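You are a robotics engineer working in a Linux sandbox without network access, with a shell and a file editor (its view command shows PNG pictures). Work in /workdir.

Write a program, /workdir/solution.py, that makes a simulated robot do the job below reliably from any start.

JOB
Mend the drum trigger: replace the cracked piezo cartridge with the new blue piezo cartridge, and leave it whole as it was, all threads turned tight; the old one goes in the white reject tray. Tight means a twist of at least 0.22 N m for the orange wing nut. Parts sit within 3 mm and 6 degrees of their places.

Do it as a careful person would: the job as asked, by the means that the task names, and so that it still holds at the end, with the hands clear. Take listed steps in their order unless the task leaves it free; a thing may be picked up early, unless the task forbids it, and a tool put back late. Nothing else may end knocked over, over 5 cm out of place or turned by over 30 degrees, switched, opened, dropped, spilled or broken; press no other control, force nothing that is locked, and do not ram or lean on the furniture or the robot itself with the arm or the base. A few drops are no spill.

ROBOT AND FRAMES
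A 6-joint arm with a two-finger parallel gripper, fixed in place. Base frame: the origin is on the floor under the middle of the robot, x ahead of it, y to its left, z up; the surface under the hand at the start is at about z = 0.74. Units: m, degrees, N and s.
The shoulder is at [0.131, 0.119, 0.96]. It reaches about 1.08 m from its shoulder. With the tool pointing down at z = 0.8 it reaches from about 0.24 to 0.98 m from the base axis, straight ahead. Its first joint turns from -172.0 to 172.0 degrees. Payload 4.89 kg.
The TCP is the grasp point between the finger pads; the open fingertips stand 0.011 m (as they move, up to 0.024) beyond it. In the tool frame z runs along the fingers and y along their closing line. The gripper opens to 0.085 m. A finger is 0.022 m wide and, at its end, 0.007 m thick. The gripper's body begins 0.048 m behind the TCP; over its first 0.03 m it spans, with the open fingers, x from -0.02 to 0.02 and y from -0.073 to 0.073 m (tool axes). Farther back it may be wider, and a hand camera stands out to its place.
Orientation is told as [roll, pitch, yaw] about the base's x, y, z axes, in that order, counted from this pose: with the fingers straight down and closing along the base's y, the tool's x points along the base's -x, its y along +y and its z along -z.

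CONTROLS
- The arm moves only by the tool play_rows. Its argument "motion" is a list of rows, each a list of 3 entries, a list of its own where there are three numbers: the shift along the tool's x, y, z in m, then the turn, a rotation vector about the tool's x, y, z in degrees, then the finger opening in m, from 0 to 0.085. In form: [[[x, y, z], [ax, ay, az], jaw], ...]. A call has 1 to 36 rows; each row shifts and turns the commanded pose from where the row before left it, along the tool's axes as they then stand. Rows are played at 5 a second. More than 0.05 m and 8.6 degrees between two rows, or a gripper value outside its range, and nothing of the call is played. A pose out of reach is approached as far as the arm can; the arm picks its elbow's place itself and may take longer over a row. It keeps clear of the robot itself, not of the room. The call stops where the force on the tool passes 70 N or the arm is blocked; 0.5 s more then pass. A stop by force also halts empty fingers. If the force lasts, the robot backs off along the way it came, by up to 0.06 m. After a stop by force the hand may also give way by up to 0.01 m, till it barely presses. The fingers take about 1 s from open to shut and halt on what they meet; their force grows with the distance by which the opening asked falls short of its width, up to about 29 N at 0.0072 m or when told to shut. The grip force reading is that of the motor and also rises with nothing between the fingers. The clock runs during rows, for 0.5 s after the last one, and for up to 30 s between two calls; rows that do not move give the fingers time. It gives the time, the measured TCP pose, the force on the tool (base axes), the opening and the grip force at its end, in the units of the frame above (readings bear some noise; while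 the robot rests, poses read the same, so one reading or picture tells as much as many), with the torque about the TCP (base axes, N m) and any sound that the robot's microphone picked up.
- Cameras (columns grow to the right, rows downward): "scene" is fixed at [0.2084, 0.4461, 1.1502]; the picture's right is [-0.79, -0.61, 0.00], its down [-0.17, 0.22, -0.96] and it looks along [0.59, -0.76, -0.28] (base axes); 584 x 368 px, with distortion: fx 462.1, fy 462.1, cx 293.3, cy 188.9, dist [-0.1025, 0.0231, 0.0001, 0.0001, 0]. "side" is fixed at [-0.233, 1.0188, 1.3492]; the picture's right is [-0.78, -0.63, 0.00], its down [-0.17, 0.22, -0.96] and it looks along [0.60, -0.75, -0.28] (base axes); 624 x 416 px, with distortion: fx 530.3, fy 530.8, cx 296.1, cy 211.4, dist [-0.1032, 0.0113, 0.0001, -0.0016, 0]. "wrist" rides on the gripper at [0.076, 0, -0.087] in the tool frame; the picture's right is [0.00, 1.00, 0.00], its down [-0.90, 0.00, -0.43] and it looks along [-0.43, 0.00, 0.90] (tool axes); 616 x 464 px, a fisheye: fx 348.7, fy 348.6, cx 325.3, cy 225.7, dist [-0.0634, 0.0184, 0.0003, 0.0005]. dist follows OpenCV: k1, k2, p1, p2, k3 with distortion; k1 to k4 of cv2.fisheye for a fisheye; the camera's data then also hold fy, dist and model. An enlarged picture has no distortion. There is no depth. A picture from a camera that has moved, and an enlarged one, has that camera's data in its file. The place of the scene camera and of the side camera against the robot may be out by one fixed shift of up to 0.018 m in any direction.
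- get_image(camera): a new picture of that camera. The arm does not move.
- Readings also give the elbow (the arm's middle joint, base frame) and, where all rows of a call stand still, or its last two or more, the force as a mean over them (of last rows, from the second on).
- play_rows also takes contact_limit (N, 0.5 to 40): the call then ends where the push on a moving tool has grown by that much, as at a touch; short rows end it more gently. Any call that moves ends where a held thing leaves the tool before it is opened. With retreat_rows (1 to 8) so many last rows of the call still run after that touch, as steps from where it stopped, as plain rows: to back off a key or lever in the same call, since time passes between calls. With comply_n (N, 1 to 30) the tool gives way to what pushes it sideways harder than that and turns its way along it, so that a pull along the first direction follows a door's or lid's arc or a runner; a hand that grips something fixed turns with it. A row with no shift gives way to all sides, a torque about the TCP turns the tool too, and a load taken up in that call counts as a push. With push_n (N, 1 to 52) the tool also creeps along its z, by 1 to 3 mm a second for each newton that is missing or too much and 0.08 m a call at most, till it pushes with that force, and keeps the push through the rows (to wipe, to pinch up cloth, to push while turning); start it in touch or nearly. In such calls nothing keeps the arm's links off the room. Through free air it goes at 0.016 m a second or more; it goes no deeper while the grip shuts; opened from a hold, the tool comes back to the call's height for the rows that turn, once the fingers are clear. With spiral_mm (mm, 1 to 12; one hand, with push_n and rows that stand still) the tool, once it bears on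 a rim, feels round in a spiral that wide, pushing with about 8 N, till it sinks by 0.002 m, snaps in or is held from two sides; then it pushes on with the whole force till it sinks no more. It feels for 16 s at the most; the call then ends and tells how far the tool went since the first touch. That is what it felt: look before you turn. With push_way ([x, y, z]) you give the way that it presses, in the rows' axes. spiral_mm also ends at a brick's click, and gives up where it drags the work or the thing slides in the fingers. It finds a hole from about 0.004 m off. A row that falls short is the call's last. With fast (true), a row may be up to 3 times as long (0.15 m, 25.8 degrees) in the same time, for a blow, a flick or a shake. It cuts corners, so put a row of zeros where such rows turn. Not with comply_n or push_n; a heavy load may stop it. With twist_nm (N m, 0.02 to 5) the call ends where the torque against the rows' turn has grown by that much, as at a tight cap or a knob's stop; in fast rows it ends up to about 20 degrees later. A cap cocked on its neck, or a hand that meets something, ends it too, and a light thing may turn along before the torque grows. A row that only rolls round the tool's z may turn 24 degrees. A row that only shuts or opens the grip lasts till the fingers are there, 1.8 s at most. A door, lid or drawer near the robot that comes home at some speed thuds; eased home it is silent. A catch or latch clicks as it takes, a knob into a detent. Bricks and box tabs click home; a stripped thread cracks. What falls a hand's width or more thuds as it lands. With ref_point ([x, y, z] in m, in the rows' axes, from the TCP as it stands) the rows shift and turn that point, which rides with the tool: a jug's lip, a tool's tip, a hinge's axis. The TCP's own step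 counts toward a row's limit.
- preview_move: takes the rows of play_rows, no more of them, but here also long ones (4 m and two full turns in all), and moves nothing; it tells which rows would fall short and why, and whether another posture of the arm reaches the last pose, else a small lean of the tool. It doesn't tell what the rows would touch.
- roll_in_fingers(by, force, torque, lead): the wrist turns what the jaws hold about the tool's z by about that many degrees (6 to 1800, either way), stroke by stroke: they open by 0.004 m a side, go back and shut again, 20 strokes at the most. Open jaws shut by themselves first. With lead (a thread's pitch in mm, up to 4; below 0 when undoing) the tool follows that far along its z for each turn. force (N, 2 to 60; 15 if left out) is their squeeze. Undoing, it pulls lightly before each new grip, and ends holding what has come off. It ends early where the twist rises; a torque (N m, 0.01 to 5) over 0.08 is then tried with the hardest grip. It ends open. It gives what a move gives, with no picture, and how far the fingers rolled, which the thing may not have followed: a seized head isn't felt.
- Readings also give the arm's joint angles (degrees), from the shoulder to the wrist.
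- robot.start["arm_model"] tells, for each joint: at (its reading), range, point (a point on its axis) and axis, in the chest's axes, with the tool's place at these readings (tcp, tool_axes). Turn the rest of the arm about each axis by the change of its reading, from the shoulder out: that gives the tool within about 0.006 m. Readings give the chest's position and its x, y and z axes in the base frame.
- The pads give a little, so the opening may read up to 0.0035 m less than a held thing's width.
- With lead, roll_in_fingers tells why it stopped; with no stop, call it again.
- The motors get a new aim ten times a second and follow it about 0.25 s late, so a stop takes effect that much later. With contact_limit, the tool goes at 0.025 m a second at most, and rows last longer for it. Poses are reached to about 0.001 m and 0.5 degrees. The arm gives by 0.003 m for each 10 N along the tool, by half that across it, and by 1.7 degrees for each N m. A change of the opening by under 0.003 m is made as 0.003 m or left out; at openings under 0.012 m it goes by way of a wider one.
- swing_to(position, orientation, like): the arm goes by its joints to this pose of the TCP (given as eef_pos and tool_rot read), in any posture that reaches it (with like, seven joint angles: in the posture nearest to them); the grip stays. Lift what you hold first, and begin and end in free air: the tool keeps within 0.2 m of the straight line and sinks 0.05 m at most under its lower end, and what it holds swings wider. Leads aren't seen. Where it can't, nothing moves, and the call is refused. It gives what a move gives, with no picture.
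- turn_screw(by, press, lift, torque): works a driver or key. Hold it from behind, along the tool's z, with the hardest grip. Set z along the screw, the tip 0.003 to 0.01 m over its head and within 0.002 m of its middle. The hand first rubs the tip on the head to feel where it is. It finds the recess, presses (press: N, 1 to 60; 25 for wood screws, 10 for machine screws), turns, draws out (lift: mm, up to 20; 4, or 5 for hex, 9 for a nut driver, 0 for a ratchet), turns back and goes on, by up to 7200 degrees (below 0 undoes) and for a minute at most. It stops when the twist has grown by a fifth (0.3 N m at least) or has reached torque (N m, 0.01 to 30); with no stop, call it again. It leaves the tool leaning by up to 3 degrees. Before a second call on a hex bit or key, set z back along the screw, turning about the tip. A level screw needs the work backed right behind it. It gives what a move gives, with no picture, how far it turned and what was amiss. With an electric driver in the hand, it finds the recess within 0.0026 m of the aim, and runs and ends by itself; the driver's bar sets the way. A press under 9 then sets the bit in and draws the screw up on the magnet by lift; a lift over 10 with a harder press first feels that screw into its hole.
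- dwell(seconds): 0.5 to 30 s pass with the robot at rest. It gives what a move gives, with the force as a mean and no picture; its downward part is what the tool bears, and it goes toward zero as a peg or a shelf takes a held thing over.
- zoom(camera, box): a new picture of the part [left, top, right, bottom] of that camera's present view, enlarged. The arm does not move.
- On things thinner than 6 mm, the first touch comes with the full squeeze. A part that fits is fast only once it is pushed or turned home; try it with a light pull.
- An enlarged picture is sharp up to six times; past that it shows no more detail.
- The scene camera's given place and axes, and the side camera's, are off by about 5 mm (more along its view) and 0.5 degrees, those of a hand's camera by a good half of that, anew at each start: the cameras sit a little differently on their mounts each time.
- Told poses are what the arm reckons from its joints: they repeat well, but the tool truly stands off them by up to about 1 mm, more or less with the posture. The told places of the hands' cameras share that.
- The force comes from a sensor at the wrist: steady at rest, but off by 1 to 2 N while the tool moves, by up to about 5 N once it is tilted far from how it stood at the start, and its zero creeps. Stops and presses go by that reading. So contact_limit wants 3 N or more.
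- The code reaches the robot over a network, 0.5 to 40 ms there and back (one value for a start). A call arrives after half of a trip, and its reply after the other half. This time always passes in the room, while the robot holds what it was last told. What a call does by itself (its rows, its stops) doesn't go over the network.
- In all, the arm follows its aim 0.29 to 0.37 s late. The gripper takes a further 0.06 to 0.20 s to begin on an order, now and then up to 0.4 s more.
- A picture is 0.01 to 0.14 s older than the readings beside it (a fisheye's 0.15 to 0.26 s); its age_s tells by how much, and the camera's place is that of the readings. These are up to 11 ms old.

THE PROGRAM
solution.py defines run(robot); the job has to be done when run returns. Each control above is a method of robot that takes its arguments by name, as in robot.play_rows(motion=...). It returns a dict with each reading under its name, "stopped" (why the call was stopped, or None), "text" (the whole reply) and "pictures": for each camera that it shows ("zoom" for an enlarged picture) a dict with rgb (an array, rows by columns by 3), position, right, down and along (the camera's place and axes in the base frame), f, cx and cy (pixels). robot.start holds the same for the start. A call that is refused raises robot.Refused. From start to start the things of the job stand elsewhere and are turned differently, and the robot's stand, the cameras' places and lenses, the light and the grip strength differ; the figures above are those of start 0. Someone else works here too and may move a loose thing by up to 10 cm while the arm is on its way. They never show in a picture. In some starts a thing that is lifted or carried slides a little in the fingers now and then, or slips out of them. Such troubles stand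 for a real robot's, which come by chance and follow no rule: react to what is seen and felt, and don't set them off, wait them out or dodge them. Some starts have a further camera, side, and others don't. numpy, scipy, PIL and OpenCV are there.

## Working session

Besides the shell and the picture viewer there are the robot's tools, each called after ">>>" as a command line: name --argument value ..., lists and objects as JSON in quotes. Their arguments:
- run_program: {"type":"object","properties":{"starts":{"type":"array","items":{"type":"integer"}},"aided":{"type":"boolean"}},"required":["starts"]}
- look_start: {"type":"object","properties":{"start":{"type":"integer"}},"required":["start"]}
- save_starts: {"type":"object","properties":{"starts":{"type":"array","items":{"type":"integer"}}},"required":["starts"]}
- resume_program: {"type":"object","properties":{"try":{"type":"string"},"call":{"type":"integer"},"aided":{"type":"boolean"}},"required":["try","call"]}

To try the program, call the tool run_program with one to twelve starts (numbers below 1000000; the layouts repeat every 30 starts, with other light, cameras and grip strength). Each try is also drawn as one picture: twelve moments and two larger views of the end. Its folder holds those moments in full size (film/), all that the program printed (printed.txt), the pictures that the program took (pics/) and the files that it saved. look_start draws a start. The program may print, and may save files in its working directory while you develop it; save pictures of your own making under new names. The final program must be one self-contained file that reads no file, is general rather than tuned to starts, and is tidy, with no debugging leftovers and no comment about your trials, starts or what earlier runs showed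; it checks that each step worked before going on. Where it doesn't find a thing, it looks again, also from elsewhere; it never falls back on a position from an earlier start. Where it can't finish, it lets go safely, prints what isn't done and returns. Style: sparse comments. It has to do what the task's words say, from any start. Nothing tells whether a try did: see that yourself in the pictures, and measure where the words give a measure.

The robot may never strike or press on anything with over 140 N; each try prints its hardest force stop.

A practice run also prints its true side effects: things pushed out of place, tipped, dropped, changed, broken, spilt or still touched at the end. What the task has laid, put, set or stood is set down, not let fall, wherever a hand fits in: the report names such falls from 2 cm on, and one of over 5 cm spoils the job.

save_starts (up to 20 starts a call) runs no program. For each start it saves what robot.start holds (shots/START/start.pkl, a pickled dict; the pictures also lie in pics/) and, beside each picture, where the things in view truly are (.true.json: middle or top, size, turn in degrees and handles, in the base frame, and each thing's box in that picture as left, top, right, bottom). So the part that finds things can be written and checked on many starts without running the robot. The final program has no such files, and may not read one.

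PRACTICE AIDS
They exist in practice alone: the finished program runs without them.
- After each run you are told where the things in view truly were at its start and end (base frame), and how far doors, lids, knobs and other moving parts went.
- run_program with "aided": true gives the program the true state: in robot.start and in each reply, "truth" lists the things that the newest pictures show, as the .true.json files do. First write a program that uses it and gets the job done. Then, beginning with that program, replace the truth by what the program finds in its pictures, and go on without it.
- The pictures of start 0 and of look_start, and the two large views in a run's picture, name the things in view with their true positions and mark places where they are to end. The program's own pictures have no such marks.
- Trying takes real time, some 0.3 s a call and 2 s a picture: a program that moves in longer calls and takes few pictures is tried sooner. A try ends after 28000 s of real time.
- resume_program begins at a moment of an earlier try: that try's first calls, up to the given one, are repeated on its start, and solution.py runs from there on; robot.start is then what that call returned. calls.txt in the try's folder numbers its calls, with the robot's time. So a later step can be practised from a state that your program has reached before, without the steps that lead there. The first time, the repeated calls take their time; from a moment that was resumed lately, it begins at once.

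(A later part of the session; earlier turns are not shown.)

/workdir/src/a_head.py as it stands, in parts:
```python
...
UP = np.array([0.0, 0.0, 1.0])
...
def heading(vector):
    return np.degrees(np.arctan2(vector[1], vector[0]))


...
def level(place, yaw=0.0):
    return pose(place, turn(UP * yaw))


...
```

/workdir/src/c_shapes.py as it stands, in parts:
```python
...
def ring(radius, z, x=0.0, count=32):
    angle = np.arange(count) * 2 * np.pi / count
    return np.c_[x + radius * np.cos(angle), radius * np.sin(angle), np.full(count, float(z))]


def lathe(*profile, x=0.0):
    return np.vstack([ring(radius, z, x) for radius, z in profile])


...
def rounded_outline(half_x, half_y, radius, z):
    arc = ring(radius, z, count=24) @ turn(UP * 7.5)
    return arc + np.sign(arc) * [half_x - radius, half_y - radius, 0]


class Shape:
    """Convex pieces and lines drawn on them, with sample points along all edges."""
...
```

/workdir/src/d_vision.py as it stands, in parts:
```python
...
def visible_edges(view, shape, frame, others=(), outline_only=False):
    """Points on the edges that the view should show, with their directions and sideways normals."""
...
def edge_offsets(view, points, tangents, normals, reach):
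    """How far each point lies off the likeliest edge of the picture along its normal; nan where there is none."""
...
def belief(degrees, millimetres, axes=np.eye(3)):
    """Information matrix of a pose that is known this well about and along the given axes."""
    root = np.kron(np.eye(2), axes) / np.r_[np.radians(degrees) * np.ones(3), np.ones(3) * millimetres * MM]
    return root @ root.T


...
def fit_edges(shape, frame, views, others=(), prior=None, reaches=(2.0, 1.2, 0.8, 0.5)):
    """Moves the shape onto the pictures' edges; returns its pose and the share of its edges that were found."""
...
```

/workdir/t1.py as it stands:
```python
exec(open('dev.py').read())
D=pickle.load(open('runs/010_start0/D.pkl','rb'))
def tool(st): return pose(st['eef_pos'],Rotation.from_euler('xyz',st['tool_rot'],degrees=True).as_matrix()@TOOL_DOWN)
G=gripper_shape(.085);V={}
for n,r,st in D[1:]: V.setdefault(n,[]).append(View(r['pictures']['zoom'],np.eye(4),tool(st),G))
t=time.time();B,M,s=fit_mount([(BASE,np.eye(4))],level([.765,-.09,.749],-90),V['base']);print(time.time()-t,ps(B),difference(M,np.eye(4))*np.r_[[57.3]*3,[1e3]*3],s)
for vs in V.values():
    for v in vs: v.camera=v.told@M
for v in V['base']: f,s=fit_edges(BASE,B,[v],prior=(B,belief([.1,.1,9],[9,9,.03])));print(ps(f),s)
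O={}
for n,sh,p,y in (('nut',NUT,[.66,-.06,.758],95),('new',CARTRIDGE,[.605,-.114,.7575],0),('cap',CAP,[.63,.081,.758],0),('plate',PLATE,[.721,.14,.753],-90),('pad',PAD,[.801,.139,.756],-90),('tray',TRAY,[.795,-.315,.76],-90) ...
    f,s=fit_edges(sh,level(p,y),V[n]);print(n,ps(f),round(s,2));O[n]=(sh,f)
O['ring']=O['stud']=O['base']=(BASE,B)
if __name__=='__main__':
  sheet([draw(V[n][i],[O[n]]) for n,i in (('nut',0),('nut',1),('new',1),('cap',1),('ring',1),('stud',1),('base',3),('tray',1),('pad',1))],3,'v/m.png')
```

View /workdir/v/m.png

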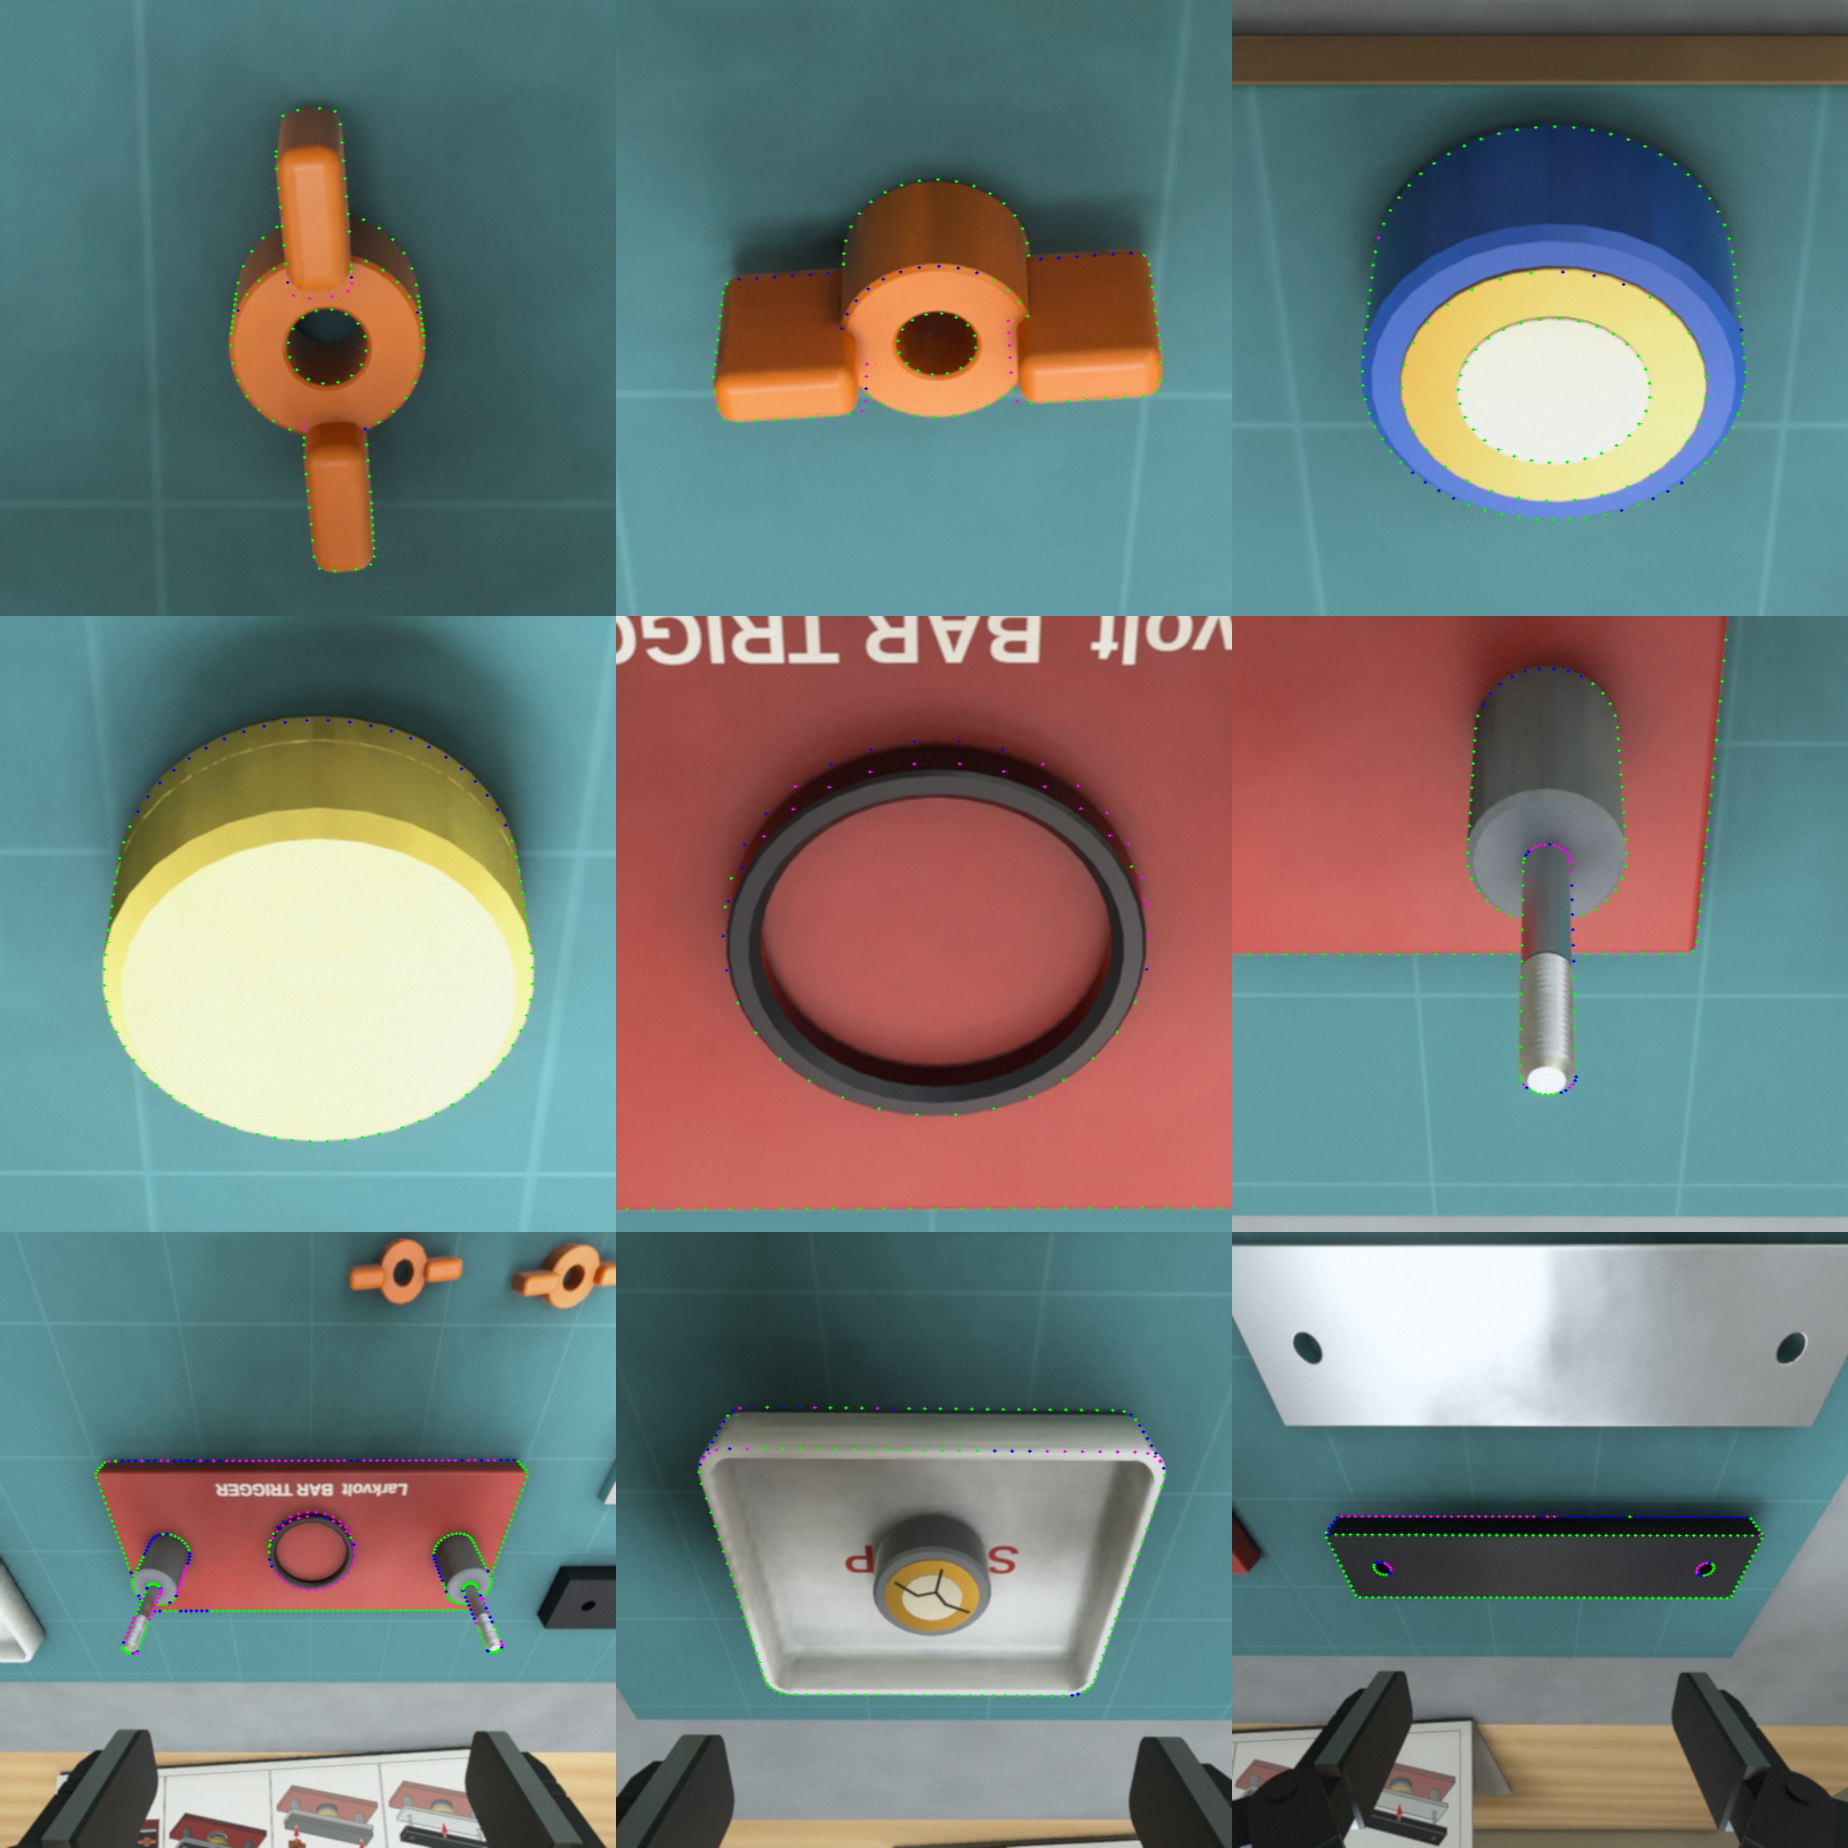

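```bash
cd /workdir && cat > t2.py <<'E'
__name__='x'
exec(open('t1.py').read())
from scipy.optimize import minimize
def tune(names,make,p0,fr,fix=True):
    views=[v for n in names for v in V[n]]
    def cost(p):
        sh=make(*p);f,_=fit_edges(sh,fr,views,prior=(fr,belief([.05,.05,9],[9,9,.003])),reaches=(.8,.5))
        o=np.concatenate([edge_offsets(v,*visible_edges(v,sh,f),.8e-3) for v in views]);o=np.nan_to_num(o,nan=1e-3)
        return np.mean(np.log1p((o/1.5e-4)**2))
    p=np.array(p0,float);c=cost(p)
    for st in (.4,.2,.1):
        for rep in range(2):
            for i in range(len(p)):
                for s in (st,-st):
                    while 1:
                        q=p.copy();q[i]+=s
                        try: c2=cost(q)
                        except Exception: break
                        if c2<c-1e-3: p,c=q,c2
                        else: break
    print(names,p,round(c,3),'was',round(cost(np.array(p0,float)),3))
fl=lambda n,z:level([*O[n][1][:2,3],z],heading(O[n][1][:3,0]))
tune(['nut'],lambda h,xi,zb,zt,rh,b,t,c,xo:Shape([lathe((8-c,-9),(8,-9+c),(8,h-c),(8-c,h))]+[box((xi,-t,zb),(xo,t,zt),b)*[s,1,1] for s in(-1,1)],[(ring(rh,h,count=16),UP)],spacing=1),[3,6.5,-5,9,3.3,.7,2.5,.3,18],fl('nut',.758))
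tune(['new'],lambda h,c,cb,r1,r2,z1:Shape([lathe((17-cb,-8.5),(17,-8.5+cb),(17,h-c),(17-c,h))],[(ring(r1,z1),UP),(ring(r2,z1+.1),UP)]),[8,1,1,13.5,8.5,8.5],fl('new',.7575))
tune(['cap'],lambda h,c,r,cb:Shape([lathe((r-cb,-9),(r,-9+cb),(r,h-c),(r-c,h))]),[9,2,22,.2],fl('cap',.758))
tune(['pad'],lambda h,w,l,r:Shape([box((-l,-w,-7),(l,w,h))],[(ring(r,h,x,16),UP) for x in(-72,72)]),[7,18,90,3.75],fl('pad',.756))
tune(['plate'],lambda h,w,l,r:Shape([box((-l,-w,-4),(l,w,h))],[(ring(r,h,x,16),UP) for x in(-72,72)]),[4,22,90,3.75],fl('plate',.753))
tune(['tray'],lambda r,c,cb,h:Shape([np.vstack([rounded_outline(55-d,45-d,r-d,z) for d,z in((cb,-11),(0,-11+cb),(0,h-c),(c,h))])],spacing=4),[8,1,1,11],fl('tray',.76))
tune(['ring','stud','base'],lambda b,h,rr,rh,ri,rp,hp,rs,hs,cs:Shape([box((-96,-40,0),(96,40,h),b),lathe((rr,h),(rr,rh))]+[lathe((rp,h),(rp,hp-1),(rp-1,hp),x=x) for x in(-72,72)]+[lathe((rs,hp),(rs,hs-cs),(rs-cs,hs),x=x) for x in(-72,72)],[(ring(ri,rh),UP)],spacing=3),[1,14,21.3,17.5,19,10,45,3,84,1],B)
E
python t2.py | tail -7
```

```text
['nut'] [ 2.2  6.7 -6.5  8.4  3.4  0.9  2.5 -0.1 18. ] 0.179 was 0.844
['new'] [ 8.5  1.   1.  13.5  8.5  8.9] 0.431 was 0.721
['cap'] [ 9.7  2.  22.  -0.1] 0.235 was 0.874
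['pad'] [ 6.3  18.   90.2   3.75] 0.675 was 1.238
['plate'] [ 3.5  22.1  90.4   3.45] 0.572 was 0.864
['tray'] [ 7.5  0.4  2.5 10.8] 0.734 was 1.369
['ring', 'stud', 'base'] [ 1.1 14.  21.1 18.3 18.9 10.  45.   2.9 83.5  1. ] 0.961 was 1.065
```

```bash
cd /workdir; ls; for f in src/*.py; do echo "#### $f"; cat $f; done
```

```text
aided.py
dev.py
exp.py
mont.py
pics
runs
shots
solution.py
src
start0
t1.py
t2.py
tools_list.py
tools_list2.py
v
xlib.py
#### src/a_head.py
"""Replaces the cracked piezo cartridge of a drum trigger, guided by the wrist camera and by touch."""
import cv2
import numpy as np
from scipy.spatial import ConvexHull
from scipy.spatial.transform import Rotation

MM = 0.001
UP = np.array([0.0, 0.0, 1.0])
TOOL_DOWN = np.diag([-1.0, 1.0, -1.0])


class Setback(Exception):
    """A step went wrong and may be tried again."""


class GiveUp(Exception):
    """The job cannot be carried on."""


# ---------------------------------------------------------------- poses

def unit(v):
    v = np.asarray(v, float)
    return v / np.maximum(np.linalg.norm(v, axis=-1, keepdims=True), 1e-12)


def turn(vector):
    """Rotation matrix of a rotation vector in degrees."""
    return cv2.Rodrigues(np.radians(np.asarray(vector, float)))[0]


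def turn_vector(matrix):
    return Rotation.from_matrix(matrix).as_rotvec(degrees=True)


def pose(place=(0, 0, 0), axes=None):
    out = np.eye(4)
    out[:3, 3] = place
    if axes is not None:
        out[:3, :3] = axes
    return out


def inverse(frame):
    return pose(-frame[:3, 3] @ frame[:3, :3], frame[:3, :3].T)


def apply(frame, points):
    return np.asarray(points) @ frame[:3, :3].T + frame[:3, 3]


def shifted(frame, by):
    return pose(frame[:3, 3] + by, frame[:3, :3])


def at_height(frame, z):
    return shifted(frame, UP * (z - frame[2, 3]))


def lean_onto(axis):
    """The shortest rotation vector that takes the vertical onto axis."""
    return unit(np.cross(UP, axis) + [0, 1e-9, 0]) * np.degrees(np.arccos(np.clip(axis[2], -1, 1)))


def tilt_of(frame):
    return np.degrees(np.arccos(np.clip(frame[2, 2], -1, 1)))


def heading(vector):
    return np.degrees(np.arctan2(vector[1], vector[0]))


def wrap(angle, period=360.0):
    return (angle + period / 2) % period - period / 2


def level(place, yaw=0.0):
    return pose(place, turn(UP * yaw))


def tool_pose(place, yaw, lean=(0, 0, 0)):
    return pose(place, turn(lean) @ turn(UP * yaw) @ TOOL_DOWN)


def wrist_yaw(tool):
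    """The tool's yaw, counted so that it never passes the wrist's stop, and its distance from that stop."""
    upright = turn(-lean_onto(-tool[:3, 2])) @ tool[:3, :3]
    middle = heading(tool[:3, 3]) - 12
    off = wrap(heading(-upright[:, 0]) - middle)
    return middle + off, 175 - abs(off)


def between(start, end, share):
    yaw = wrist_yaw(start)[0] * (1 - share) + wrist_yaw(end)[0] * share
    lean = lean_onto(-start[:3, 2]) * (1 - share) + lean_onto(-end[:3, 2]) * share
    return tool_pose(start[:3, 3] * (1 - share) + end[:3, 3] * share, yaw, lean)


def finger_reach(opening):
    """How far the fingertips stand beyond the TCP."""
    return np.interp(opening, np.array([16, 30, 40, 50, 65, 85]) * MM,
                     np.array([23.9, 23.2, 21.9, 20.6, 17.4, 10.6]) * MM)


#### src/b_arm.py
# ---------------------------------------------------------------- arm

class Arm:
    """Turns absolute poses into rows and keeps track of the commanded pose."""

    def __init__(self, robot):
        self.robot = robot
        self.state = robot.start
        self.aim = self.tool
        self.jaw = 0.085
        self.holding = False

    @property
    def tool(self):
        axes = Rotation.from_euler("xyz", self.state["tool_rot"], degrees=True).as_matrix()
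        return pose(self.state["eef_pos"], axes @ TOOL_DOWN)

    @property
    def width(self):
        return self.state["width"]

    @property
    def force(self):
        return np.array(self.state.get("mean force", self.state["force"]))

    def leg(self, start, end, jaw=None, step=0.03):
        """Waypoints, one for each row, from start to end."""
        swing = np.linalg.norm(lean_onto(-end[:3, 2]) - lean_onto(-start[:3, 2]))
        roll = abs(wrist_yaw(end)[0] - wrist_yaw(start)[0])
        count = max(1, np.linalg.norm(end[:3, 3] - start[:3, 3]) / step, (swing + roll) / 7.5)
        count = int(np.ceil(count - 1e-6))
        jaw = self.jaw if jaw is None else jaw
        return [(between(start, end, (i + 1) / count), jaw) for i in range(count)]

    def play(self, waypoints, **limits):
        """Plays the waypoints; returns why the arm stopped short of the last one, or None."""
        for first in range(0, len(waypoints), 36):
            rows, track = [], [self.aim]
            for goal, jaw in waypoints[first:first + 36]:
                move = inverse(track[-1]) @ goal
                shift, spin = np.round(move[:3, 3], 4), np.round(turn_vector(move[:3, :3]), 1)
                rows.append([shift.tolist(), spin.tolist(), round(float(jaw), 4)])
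                track.append(track[-1] @ pose(shift, turn(spin)))
                self.jaw = jaw
            self.state = self.robot.play_rows(motion=rows, **limits)
            stop = self.state["stopped"] or ("out of reach" if "out of reach" in self.state["text"] else None)
            self.aim = self.tool if stop else track[-1]
            if stop and "left the tool" in stop:
                raise Setback("the part slipped out of the fingers")
            if stop:
                return stop
        return None

    def move(self, *goals, jaw=None, step=0.03, rest=0, **limits):
        waypoints, start = [], self.aim
        for goal in goals:
            waypoints += self.leg(start, goal, jaw, step)
            start = goal
        return self.play(waypoints + waypoints[-1:] * rest, **limits)

    def go(self, *goals, **options):
        """A move through free air, which has to arrive."""
        stop = self.move(*goals, **options)
        if stop:
            raise Setback("the arm did not arrive: " + stop)

    def set_jaw(self, jaw):
        self.play([(self.aim, jaw)])

    def settle(self, goal, within=0.35 * MM):
        """Goes to goal and takes out the error that the joints leave."""
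        self.go(goal, rest=2)
        for _ in range(4):
            miss = goal[:3, 3] - self.tool[:3, 3]
            twist = turn_vector(goal[:3, :3] @ self.tool[:3, :3].T)
            if np.linalg.norm(miss[:2]) < within and np.linalg.norm(twist) < 0.35:
                break
            self.go(pose(self.aim[:3, 3] + 0.8 * miss, turn(0.8 * twist) @ self.aim[:3, :3]), rest=2)


#### src/c_shapes.py
# ---------------------------------------------------------------- shapes, in mm about each thing's middle

def ring(radius, z, x=0.0, count=32):
    angle = np.arange(count) * 2 * np.pi / count
    return np.c_[x + radius * np.cos(angle), radius * np.sin(angle), np.full(count, float(z))]


def lathe(*profile, x=0.0):
    return np.vstack([ring(radius, z, x) for radius, z in profile])


def box(low, high, bevel=0.0):
    corners = np.array([[x, y, z] for x in (-1, 1) for y in (-1, 1) for z in (-1, 1)])
    middle, half = np.add(low, high) / 2, np.subtract(high, low) / 2
    return np.vstack([middle + corners * (half - bevel * (1 - axis)) for axis in np.eye(3)])


def rounded_outline(half_x, half_y, radius, z):
    arc = ring(radius, z, count=24) @ turn(UP * 7.5)
    return arc + np.sign(arc) * [half_x - radius, half_y - radius, 0]


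class Shape:
    """Convex pieces and lines drawn on them, with sample points along all edges."""

    def __init__(self, pieces, lines=(), spacing=2.0, sharp=60):
        self.pieces, self.planes, samples = [], [], []
        for index, corners in enumerate(pieces):
            corners = np.unique(np.round(corners, 6), axis=0)
            hull = ConvexHull(corners)
            self.pieces.append(corners * MM)
            self.planes.append(np.unique(np.round(hull.equations, 5), axis=0) * [1, 1, 1, MM])
            for face, others in enumerate(hull.neighbors):
                for k, other in enumerate(others):
                    one, two = hull.equations[[face, other], :3]
                    if face < other and one @ two < 0.99999:
                        a, b = corners[np.delete(hull.simplices[face], k)]
                        samples += self.along(a, b, spacing, one, two, one @ two < np.cos(np.radians(sharp)), index)
        for loop, normal in lines:
            for a, b in zip(loop, np.roll(loop, 1, axis=0)):
                samples += self.along(a, b, spacing, normal, normal, True, -1)
        columns = [np.array(column) for column in zip(*samples)]
        self.points, self.tangents, self.face_a, self.face_b, self.crease, self.owner = columns
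        self.corners = np.vstack(self.pieces)
        self.size = np.ptp(self.corners, axis=0)
        self.radius = np.linalg.norm(self.corners, axis=1).max()
        self.body = self.fill()

    @staticmethod
    def along(a, b, spacing, *tags):
        count = max(1, int(round(np.linalg.norm(b - a) / spacing)))
        return [((a + (b - a) * (i + 0.5) / count) * MM, unit(b - a), *tags) for i in range(count)]

    def contains(self, points, margin=0.0):
        inside = np.zeros(len(points), bool)
        for planes in self.planes:
            inside |= (points @ planes[:, :3].T + planes[:, 3]).max(axis=1) < margin
        return inside

    def fill(self, pitch=4 * MM):
        """A cloud of points over the outside of the shape."""
        axes = [np.linspace(low, high, int((high - low) / pitch) + 2)
                for low, high in zip(self.corners.min(axis=0), self.corners.max(axis=0))]
        grid = np.stack(np.meshgrid(*axes), -1).reshape(-1, 3)
        cloud = np.vstack([self.corners, self.points, grid[self.contains(grid, 1e-5) & ~self.contains(grid, -pitch)]])
        return cloud[np.unique(np.round(cloud / (pitch / 2)), axis=0, return_index=True)[1]]

    def blocks(self, eye, points, owner=None):
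        """Which points the shape hides from eye; all in the shape's own frame."""
        hidden = np.zeros(len(points), bool)
        rays = points - eye
        for index, planes in enumerate(self.planes):
            rate = rays @ planes[:, :3].T
            when = -(planes[:, :3] @ eye + planes[:, 3]) / np.where(np.abs(rate) < 1e-12, 1e-12, rate)
            enter = np.where(rate < 0, when, 0).max(axis=1)
            leave = np.where(rate < 0, 9, when).min(axis=1)
            hit = (enter < leave) & (enter < 1 - 0.4 * MM / np.linalg.norm(rays, axis=1))
            hidden |= hit if owner is None else hit & (owner != index)
        return hidden


def bar(width, height):
    holes = [(ring(3.75, side * height / 2, x, 16), side * UP) for x in (-72, 72) for side in (-1, 1)]
    return Shape([box((-90, -width / 2, -height / 2), (90, width / 2, height / 2))], holes, spacing=3)


def gripper_shape(opening):
    """The gripper's outline in the tool frame."""
    gap, tip = opening / MM / 2, finger_reach(opening) / MM
    pieces = [box((-21, -45, -130), (21, 45, -47))]
    for side in (-1, 1):
        pieces.append(box((-11.3, gap - 0.2, tip - 38), (11.3, gap + 8, tip + 0.3)) * [1, side, 1])
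        link = [box((-12, gap + 4, tip - 20), (12, gap + 13, tip - 18)),
                box((-15, gap + 4, tip - 50), (15, gap + 33, tip - 36))]
        pieces.append(np.vstack(link) * [1, side, 1])
        link = [box((-20, gap + 2, tip - 50), (20, gap + 33, tip - 36)), box((-20, 4, -90), (20, 74, -80))]
        pieces.append(np.vstack(link) * [1, side, 1])
    return Shape(pieces, spacing=5)


STUD_X, STUD_TOP, FLOOR_TOP = 72 * MM, 84 * MM, 14 * MM
BASE = Shape([box((-96, -40, 0), (96, 40, 14), 1.0), lathe((21.5, 14), (21.5, 18))]
             + [lathe((10, 14), (10, 44), (9, 45), x=x) for x in (-72, 72)]
             + [lathe((3, 45), (3, 83), (2, 84), x=x) for x in (-72, 72)], spacing=3)
TRAY = Shape([np.vstack([rounded_outline(55, 45, 8, z) for z in (-11, 11)])], spacing=4)
CARTRIDGE = Shape([lathe((16, -8.5), (17, -7.5), (17, 7.5), (16, 8.5))],
                  [(ring(13.5, 8.5), UP), (ring(8.5, 8.5), UP)])
CAP = Shape([lathe((22, -9), (22, 7), (20, 9))], [(ring(18, -9), -UP)])
NUT = Shape([lathe((8, -9), (8, 3))] + [box((6, -2.5, -5), (18, 2.5, 9), 0.7) * [side, 1, 1] for side in (-1, 1)],
            [(ring(3.3, 3, count=16), UP), (ring(3.3, -9, count=16), -UP)], spacing=1.5)
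PLATE, PAD = bar(44, 8), bar(36, 14)


#### src/d_vision.py
# ---------------------------------------------------------------- fitting shapes to pictures

def camera_pose(picture):
    axes = np.column_stack([picture["right"], picture["down"], picture["along"]])
    return pose(picture["position"], Rotation.from_matrix(axes).as_matrix())


def to_pixels(lens, points):
    """Pixels of points given in the camera's frame."""
    if lens.get("model") == "fisheye":
        off = np.maximum(np.hypot(points[..., 0], points[..., 1]), 1e-9)
        angle = np.arctan2(off, points[..., 2])
        scale = angle * np.polyval([*lens["dist"][::-1], 1], angle ** 2) / off
    else:
        scale = 1 / np.maximum(points[..., 2], 0.01)
    return points[..., :2] * scale[..., None] * [lens["f"], lens.get("fy", lens["f"])] + [lens["cx"], lens["cy"]]


def sample(image, pixels):
    pixels = pixels.astype(np.float32)
    return cv2.remap(image, pixels[..., 0], pixels[..., 1], cv2.INTER_LINEAR, borderMode=cv2.BORDER_REPLICATE)


class View:
    """One picture of the wrist camera, with the poses of camera and gripper."""

    def __init__(self, picture, mount, tool, gripper):
        self.lens, self.tool, self.gripper = picture, tool, gripper
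        self.told = camera_pose(picture)
        self.camera = self.told @ mount
        self.rgb = cv2.GaussianBlur(picture["rgb"].astype(np.float32), (0, 0), 0.9)
        self.size = np.array(self.rgb.shape[1::-1])

    @property
    def eye(self):
        return self.camera[:3, 3]

    def project(self, points):
        return to_pixels(self.lens, (points - self.eye) @ self.camera[:3, :3])

    def frames(self, points):
        pixels = self.project(points)
        return ((pixels > 3) & (pixels < self.size - 4)).all(axis=-1)

    def hides(self, points, others):
        hidden = ~self.frames(points)
        for shape, frame in [(self.gripper, self.tool), *others]:
            back = inverse(frame)
            hidden |= shape.blocks(apply(back, self.eye), apply(back, points))
        return hidden


def visible_edges(view, shape, frame, others=(), outline_only=False):
    """Points on the edges that the view should show, with their directions and sideways normals."""
    eye = apply(inverse(frame), view.eye)
    rays = shape.points - eye
    front_a, front_b = (rays * shape.face_a).sum(axis=1) < 0, (rays * shape.face_b).sum(axis=1) < 0
    keep = front_a != front_b
    if not outline_only:
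        keep |= shape.crease & front_a
    keep = np.flatnonzero(keep & (np.abs((unit(rays) * shape.tangents).sum(axis=1)) < 0.97))
    keep = keep[~shape.blocks(eye, shape.points[keep], shape.owner[keep])]
    normals = unit(np.cross(shape.tangents[keep], rays[keep]))
    normals *= np.where((normals * (shape.face_a + shape.face_b)[keep]).sum(axis=1) < 0, -1, 1)[:, None]
    points, normals, tangents = apply(frame, shape.points[keep]), normals @ frame[:3, :3].T, shape.tangents[keep]
    shown = ~view.hides(points, others)
    return points[shown], (tangents @ frame[:3, :3].T)[shown], normals[shown]


def edge_offsets(view, points, tangents, normals, reach):
    """How far each point lies off the likeliest edge of the picture along its normal; nan where there is none."""
    if not len(points):
        return np.zeros(0)
    pixel = np.linalg.norm(points - view.eye, axis=1).mean() / view.lens["f"]
    count = int(np.ceil(reach / pixel)) + 2
    steps = np.arange(-count, count + 1) * pixel
    line = points[:, None] + normals[:, None] * steps[:, None]
    profile = sum(sample(view.rgb, view.project(line + tangents[:, None] * slide * pixel)) for slide in (-2, 0, 2)) / 3
    slope = np.linalg.norm(profile[:, 2:] - profile[:, :-2], axis=2) / np.sqrt(profile[:, 1:-1].sum(axis=2) + 60)
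    before, middle, after = slope[:, :-2], slope[:, 1:-1], slope[:, 2:]
    peak = (middle > before) & (middle >= after) & (middle > EDGE_FLOOR)
    merit = peak * np.sqrt(middle) * np.exp(-(steps[2:-2] / reach) ** 2)
    best = (np.arange(len(points)), merit.argmax(axis=1))
    fine = 0.5 * (before - after)[best] / np.minimum((before - 2 * middle + after)[best], -1e-9)
    return np.where(merit[best] > 0, steps[2:-2][best[1]] + fine * pixel, np.nan)


EDGE_FLOOR = 0.45


def nudged(frame, change):
    """The frame turned (radians) and shifted along the base's axes."""
    return pose(frame[:3, 3] + change[3:], turn(np.degrees(change[:3])) @ frame[:3, :3])


def difference(frame, other):
    return np.r_[np.radians(turn_vector(frame[:3, :3] @ other[:3, :3].T)), frame[:3, 3] - other[:3, 3]]


def belief(degrees, millimetres, axes=np.eye(3)):
    """Information matrix of a pose that is known this well about and along the given axes."""
    root = np.kron(np.eye(2), axes) / np.r_[np.radians(degrees) * np.ones(3), np.ones(3) * millimetres * MM]
    return root @ root.T


def robust_step(slopes, offsets, scale, information, pull):
    """Least-squares step that plays down offsets far beyond scale and weighs in a prior."""
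    step = np.zeros(len(pull))
    for width in (2 * scale, scale, scale):
        weights = 1 / (1 + ((offsets - slopes @ step) / width) ** 2) ** 2 / (2 * scale) ** 2
        step = np.linalg.solve((slopes.T * weights) @ slopes + information,
                               (slopes.T * weights) @ offsets + information @ pull)
    return step


def fit_edges(shape, frame, views, others=(), prior=None, reaches=(2.0, 1.2, 0.8, 0.5)):
    """Moves the shape onto the pictures' edges; returns its pose and the share of its edges that were found."""
    anchor, information = prior or (frame, belief(20, 20))
    for reach in np.array(reaches) * MM:
        slopes, offsets = [], []
        for view in views:
            points, tangents, normals = visible_edges(view, shape, frame, others)
            slopes.append(np.c_[np.cross(points - frame[:3, 3], normals), normals])
            offsets.append(edge_offsets(view, points, tangents, normals, reach))
        slopes, offsets = np.vstack(slopes), np.concatenate(offsets)
        found = ~np.isnan(offsets)
        step = robust_step(slopes[found], offsets[found], reach / 2, information, difference(anchor, frame))
        frame = nudged(frame, step)
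    return frame, (np.abs(offsets - slopes @ step) < 0.4 * MM).sum() / max(len(offsets), 40)


def fit_mount(things, frame, views):
    """Fits the pose of a group of things together with the camera's true seat on the hand."""
    mount, anchor = inverse(views[0].told) @ views[0].camera, frame
    information = np.zeros((12, 12))
    information[:6, :6], information[6:, 6:] = belief([0.1, 0.1, 20], [20, 20, 0.03]), belief(0.5, 5)
    for reach in np.array([4, 4, 3, 2, 2, 1.2, 0.8, 0.8, 0.5, 0.5]) * MM:
        slopes, offsets = [], []
        for view in views:
            placed = [(shape, frame @ seat) for shape, seat in things]
            for index, (shape, place) in enumerate(placed):
                points, tangents, normals = visible_edges(view, shape, place, placed[:index] + placed[index + 1:])
                axes = view.told[:3, :3]
                slopes.append(np.c_[np.cross(points - frame[:3, 3], normals), normals,
                                    -np.cross(points - view.eye, normals) @ axes, -normals @ axes])
                offsets.append(edge_offsets(view, points, tangents, normals, reach))
        slopes, offsets = np.vstack(slopes), np.concatenate(offsets)
        found = ~np.isnan(offsets)
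        pull = np.r_[difference(anchor, frame), difference(np.eye(4), mount)]
        step = robust_step(slopes[found], offsets[found], reach / 2, information, pull)
        frame, mount = nudged(frame, step[:6]), nudged(mount, step[6:])
        for view in views:
            view.camera = view.told @ mount
    return frame, mount, (np.abs(offsets - slopes @ step) < 0.4 * MM).mean()
```

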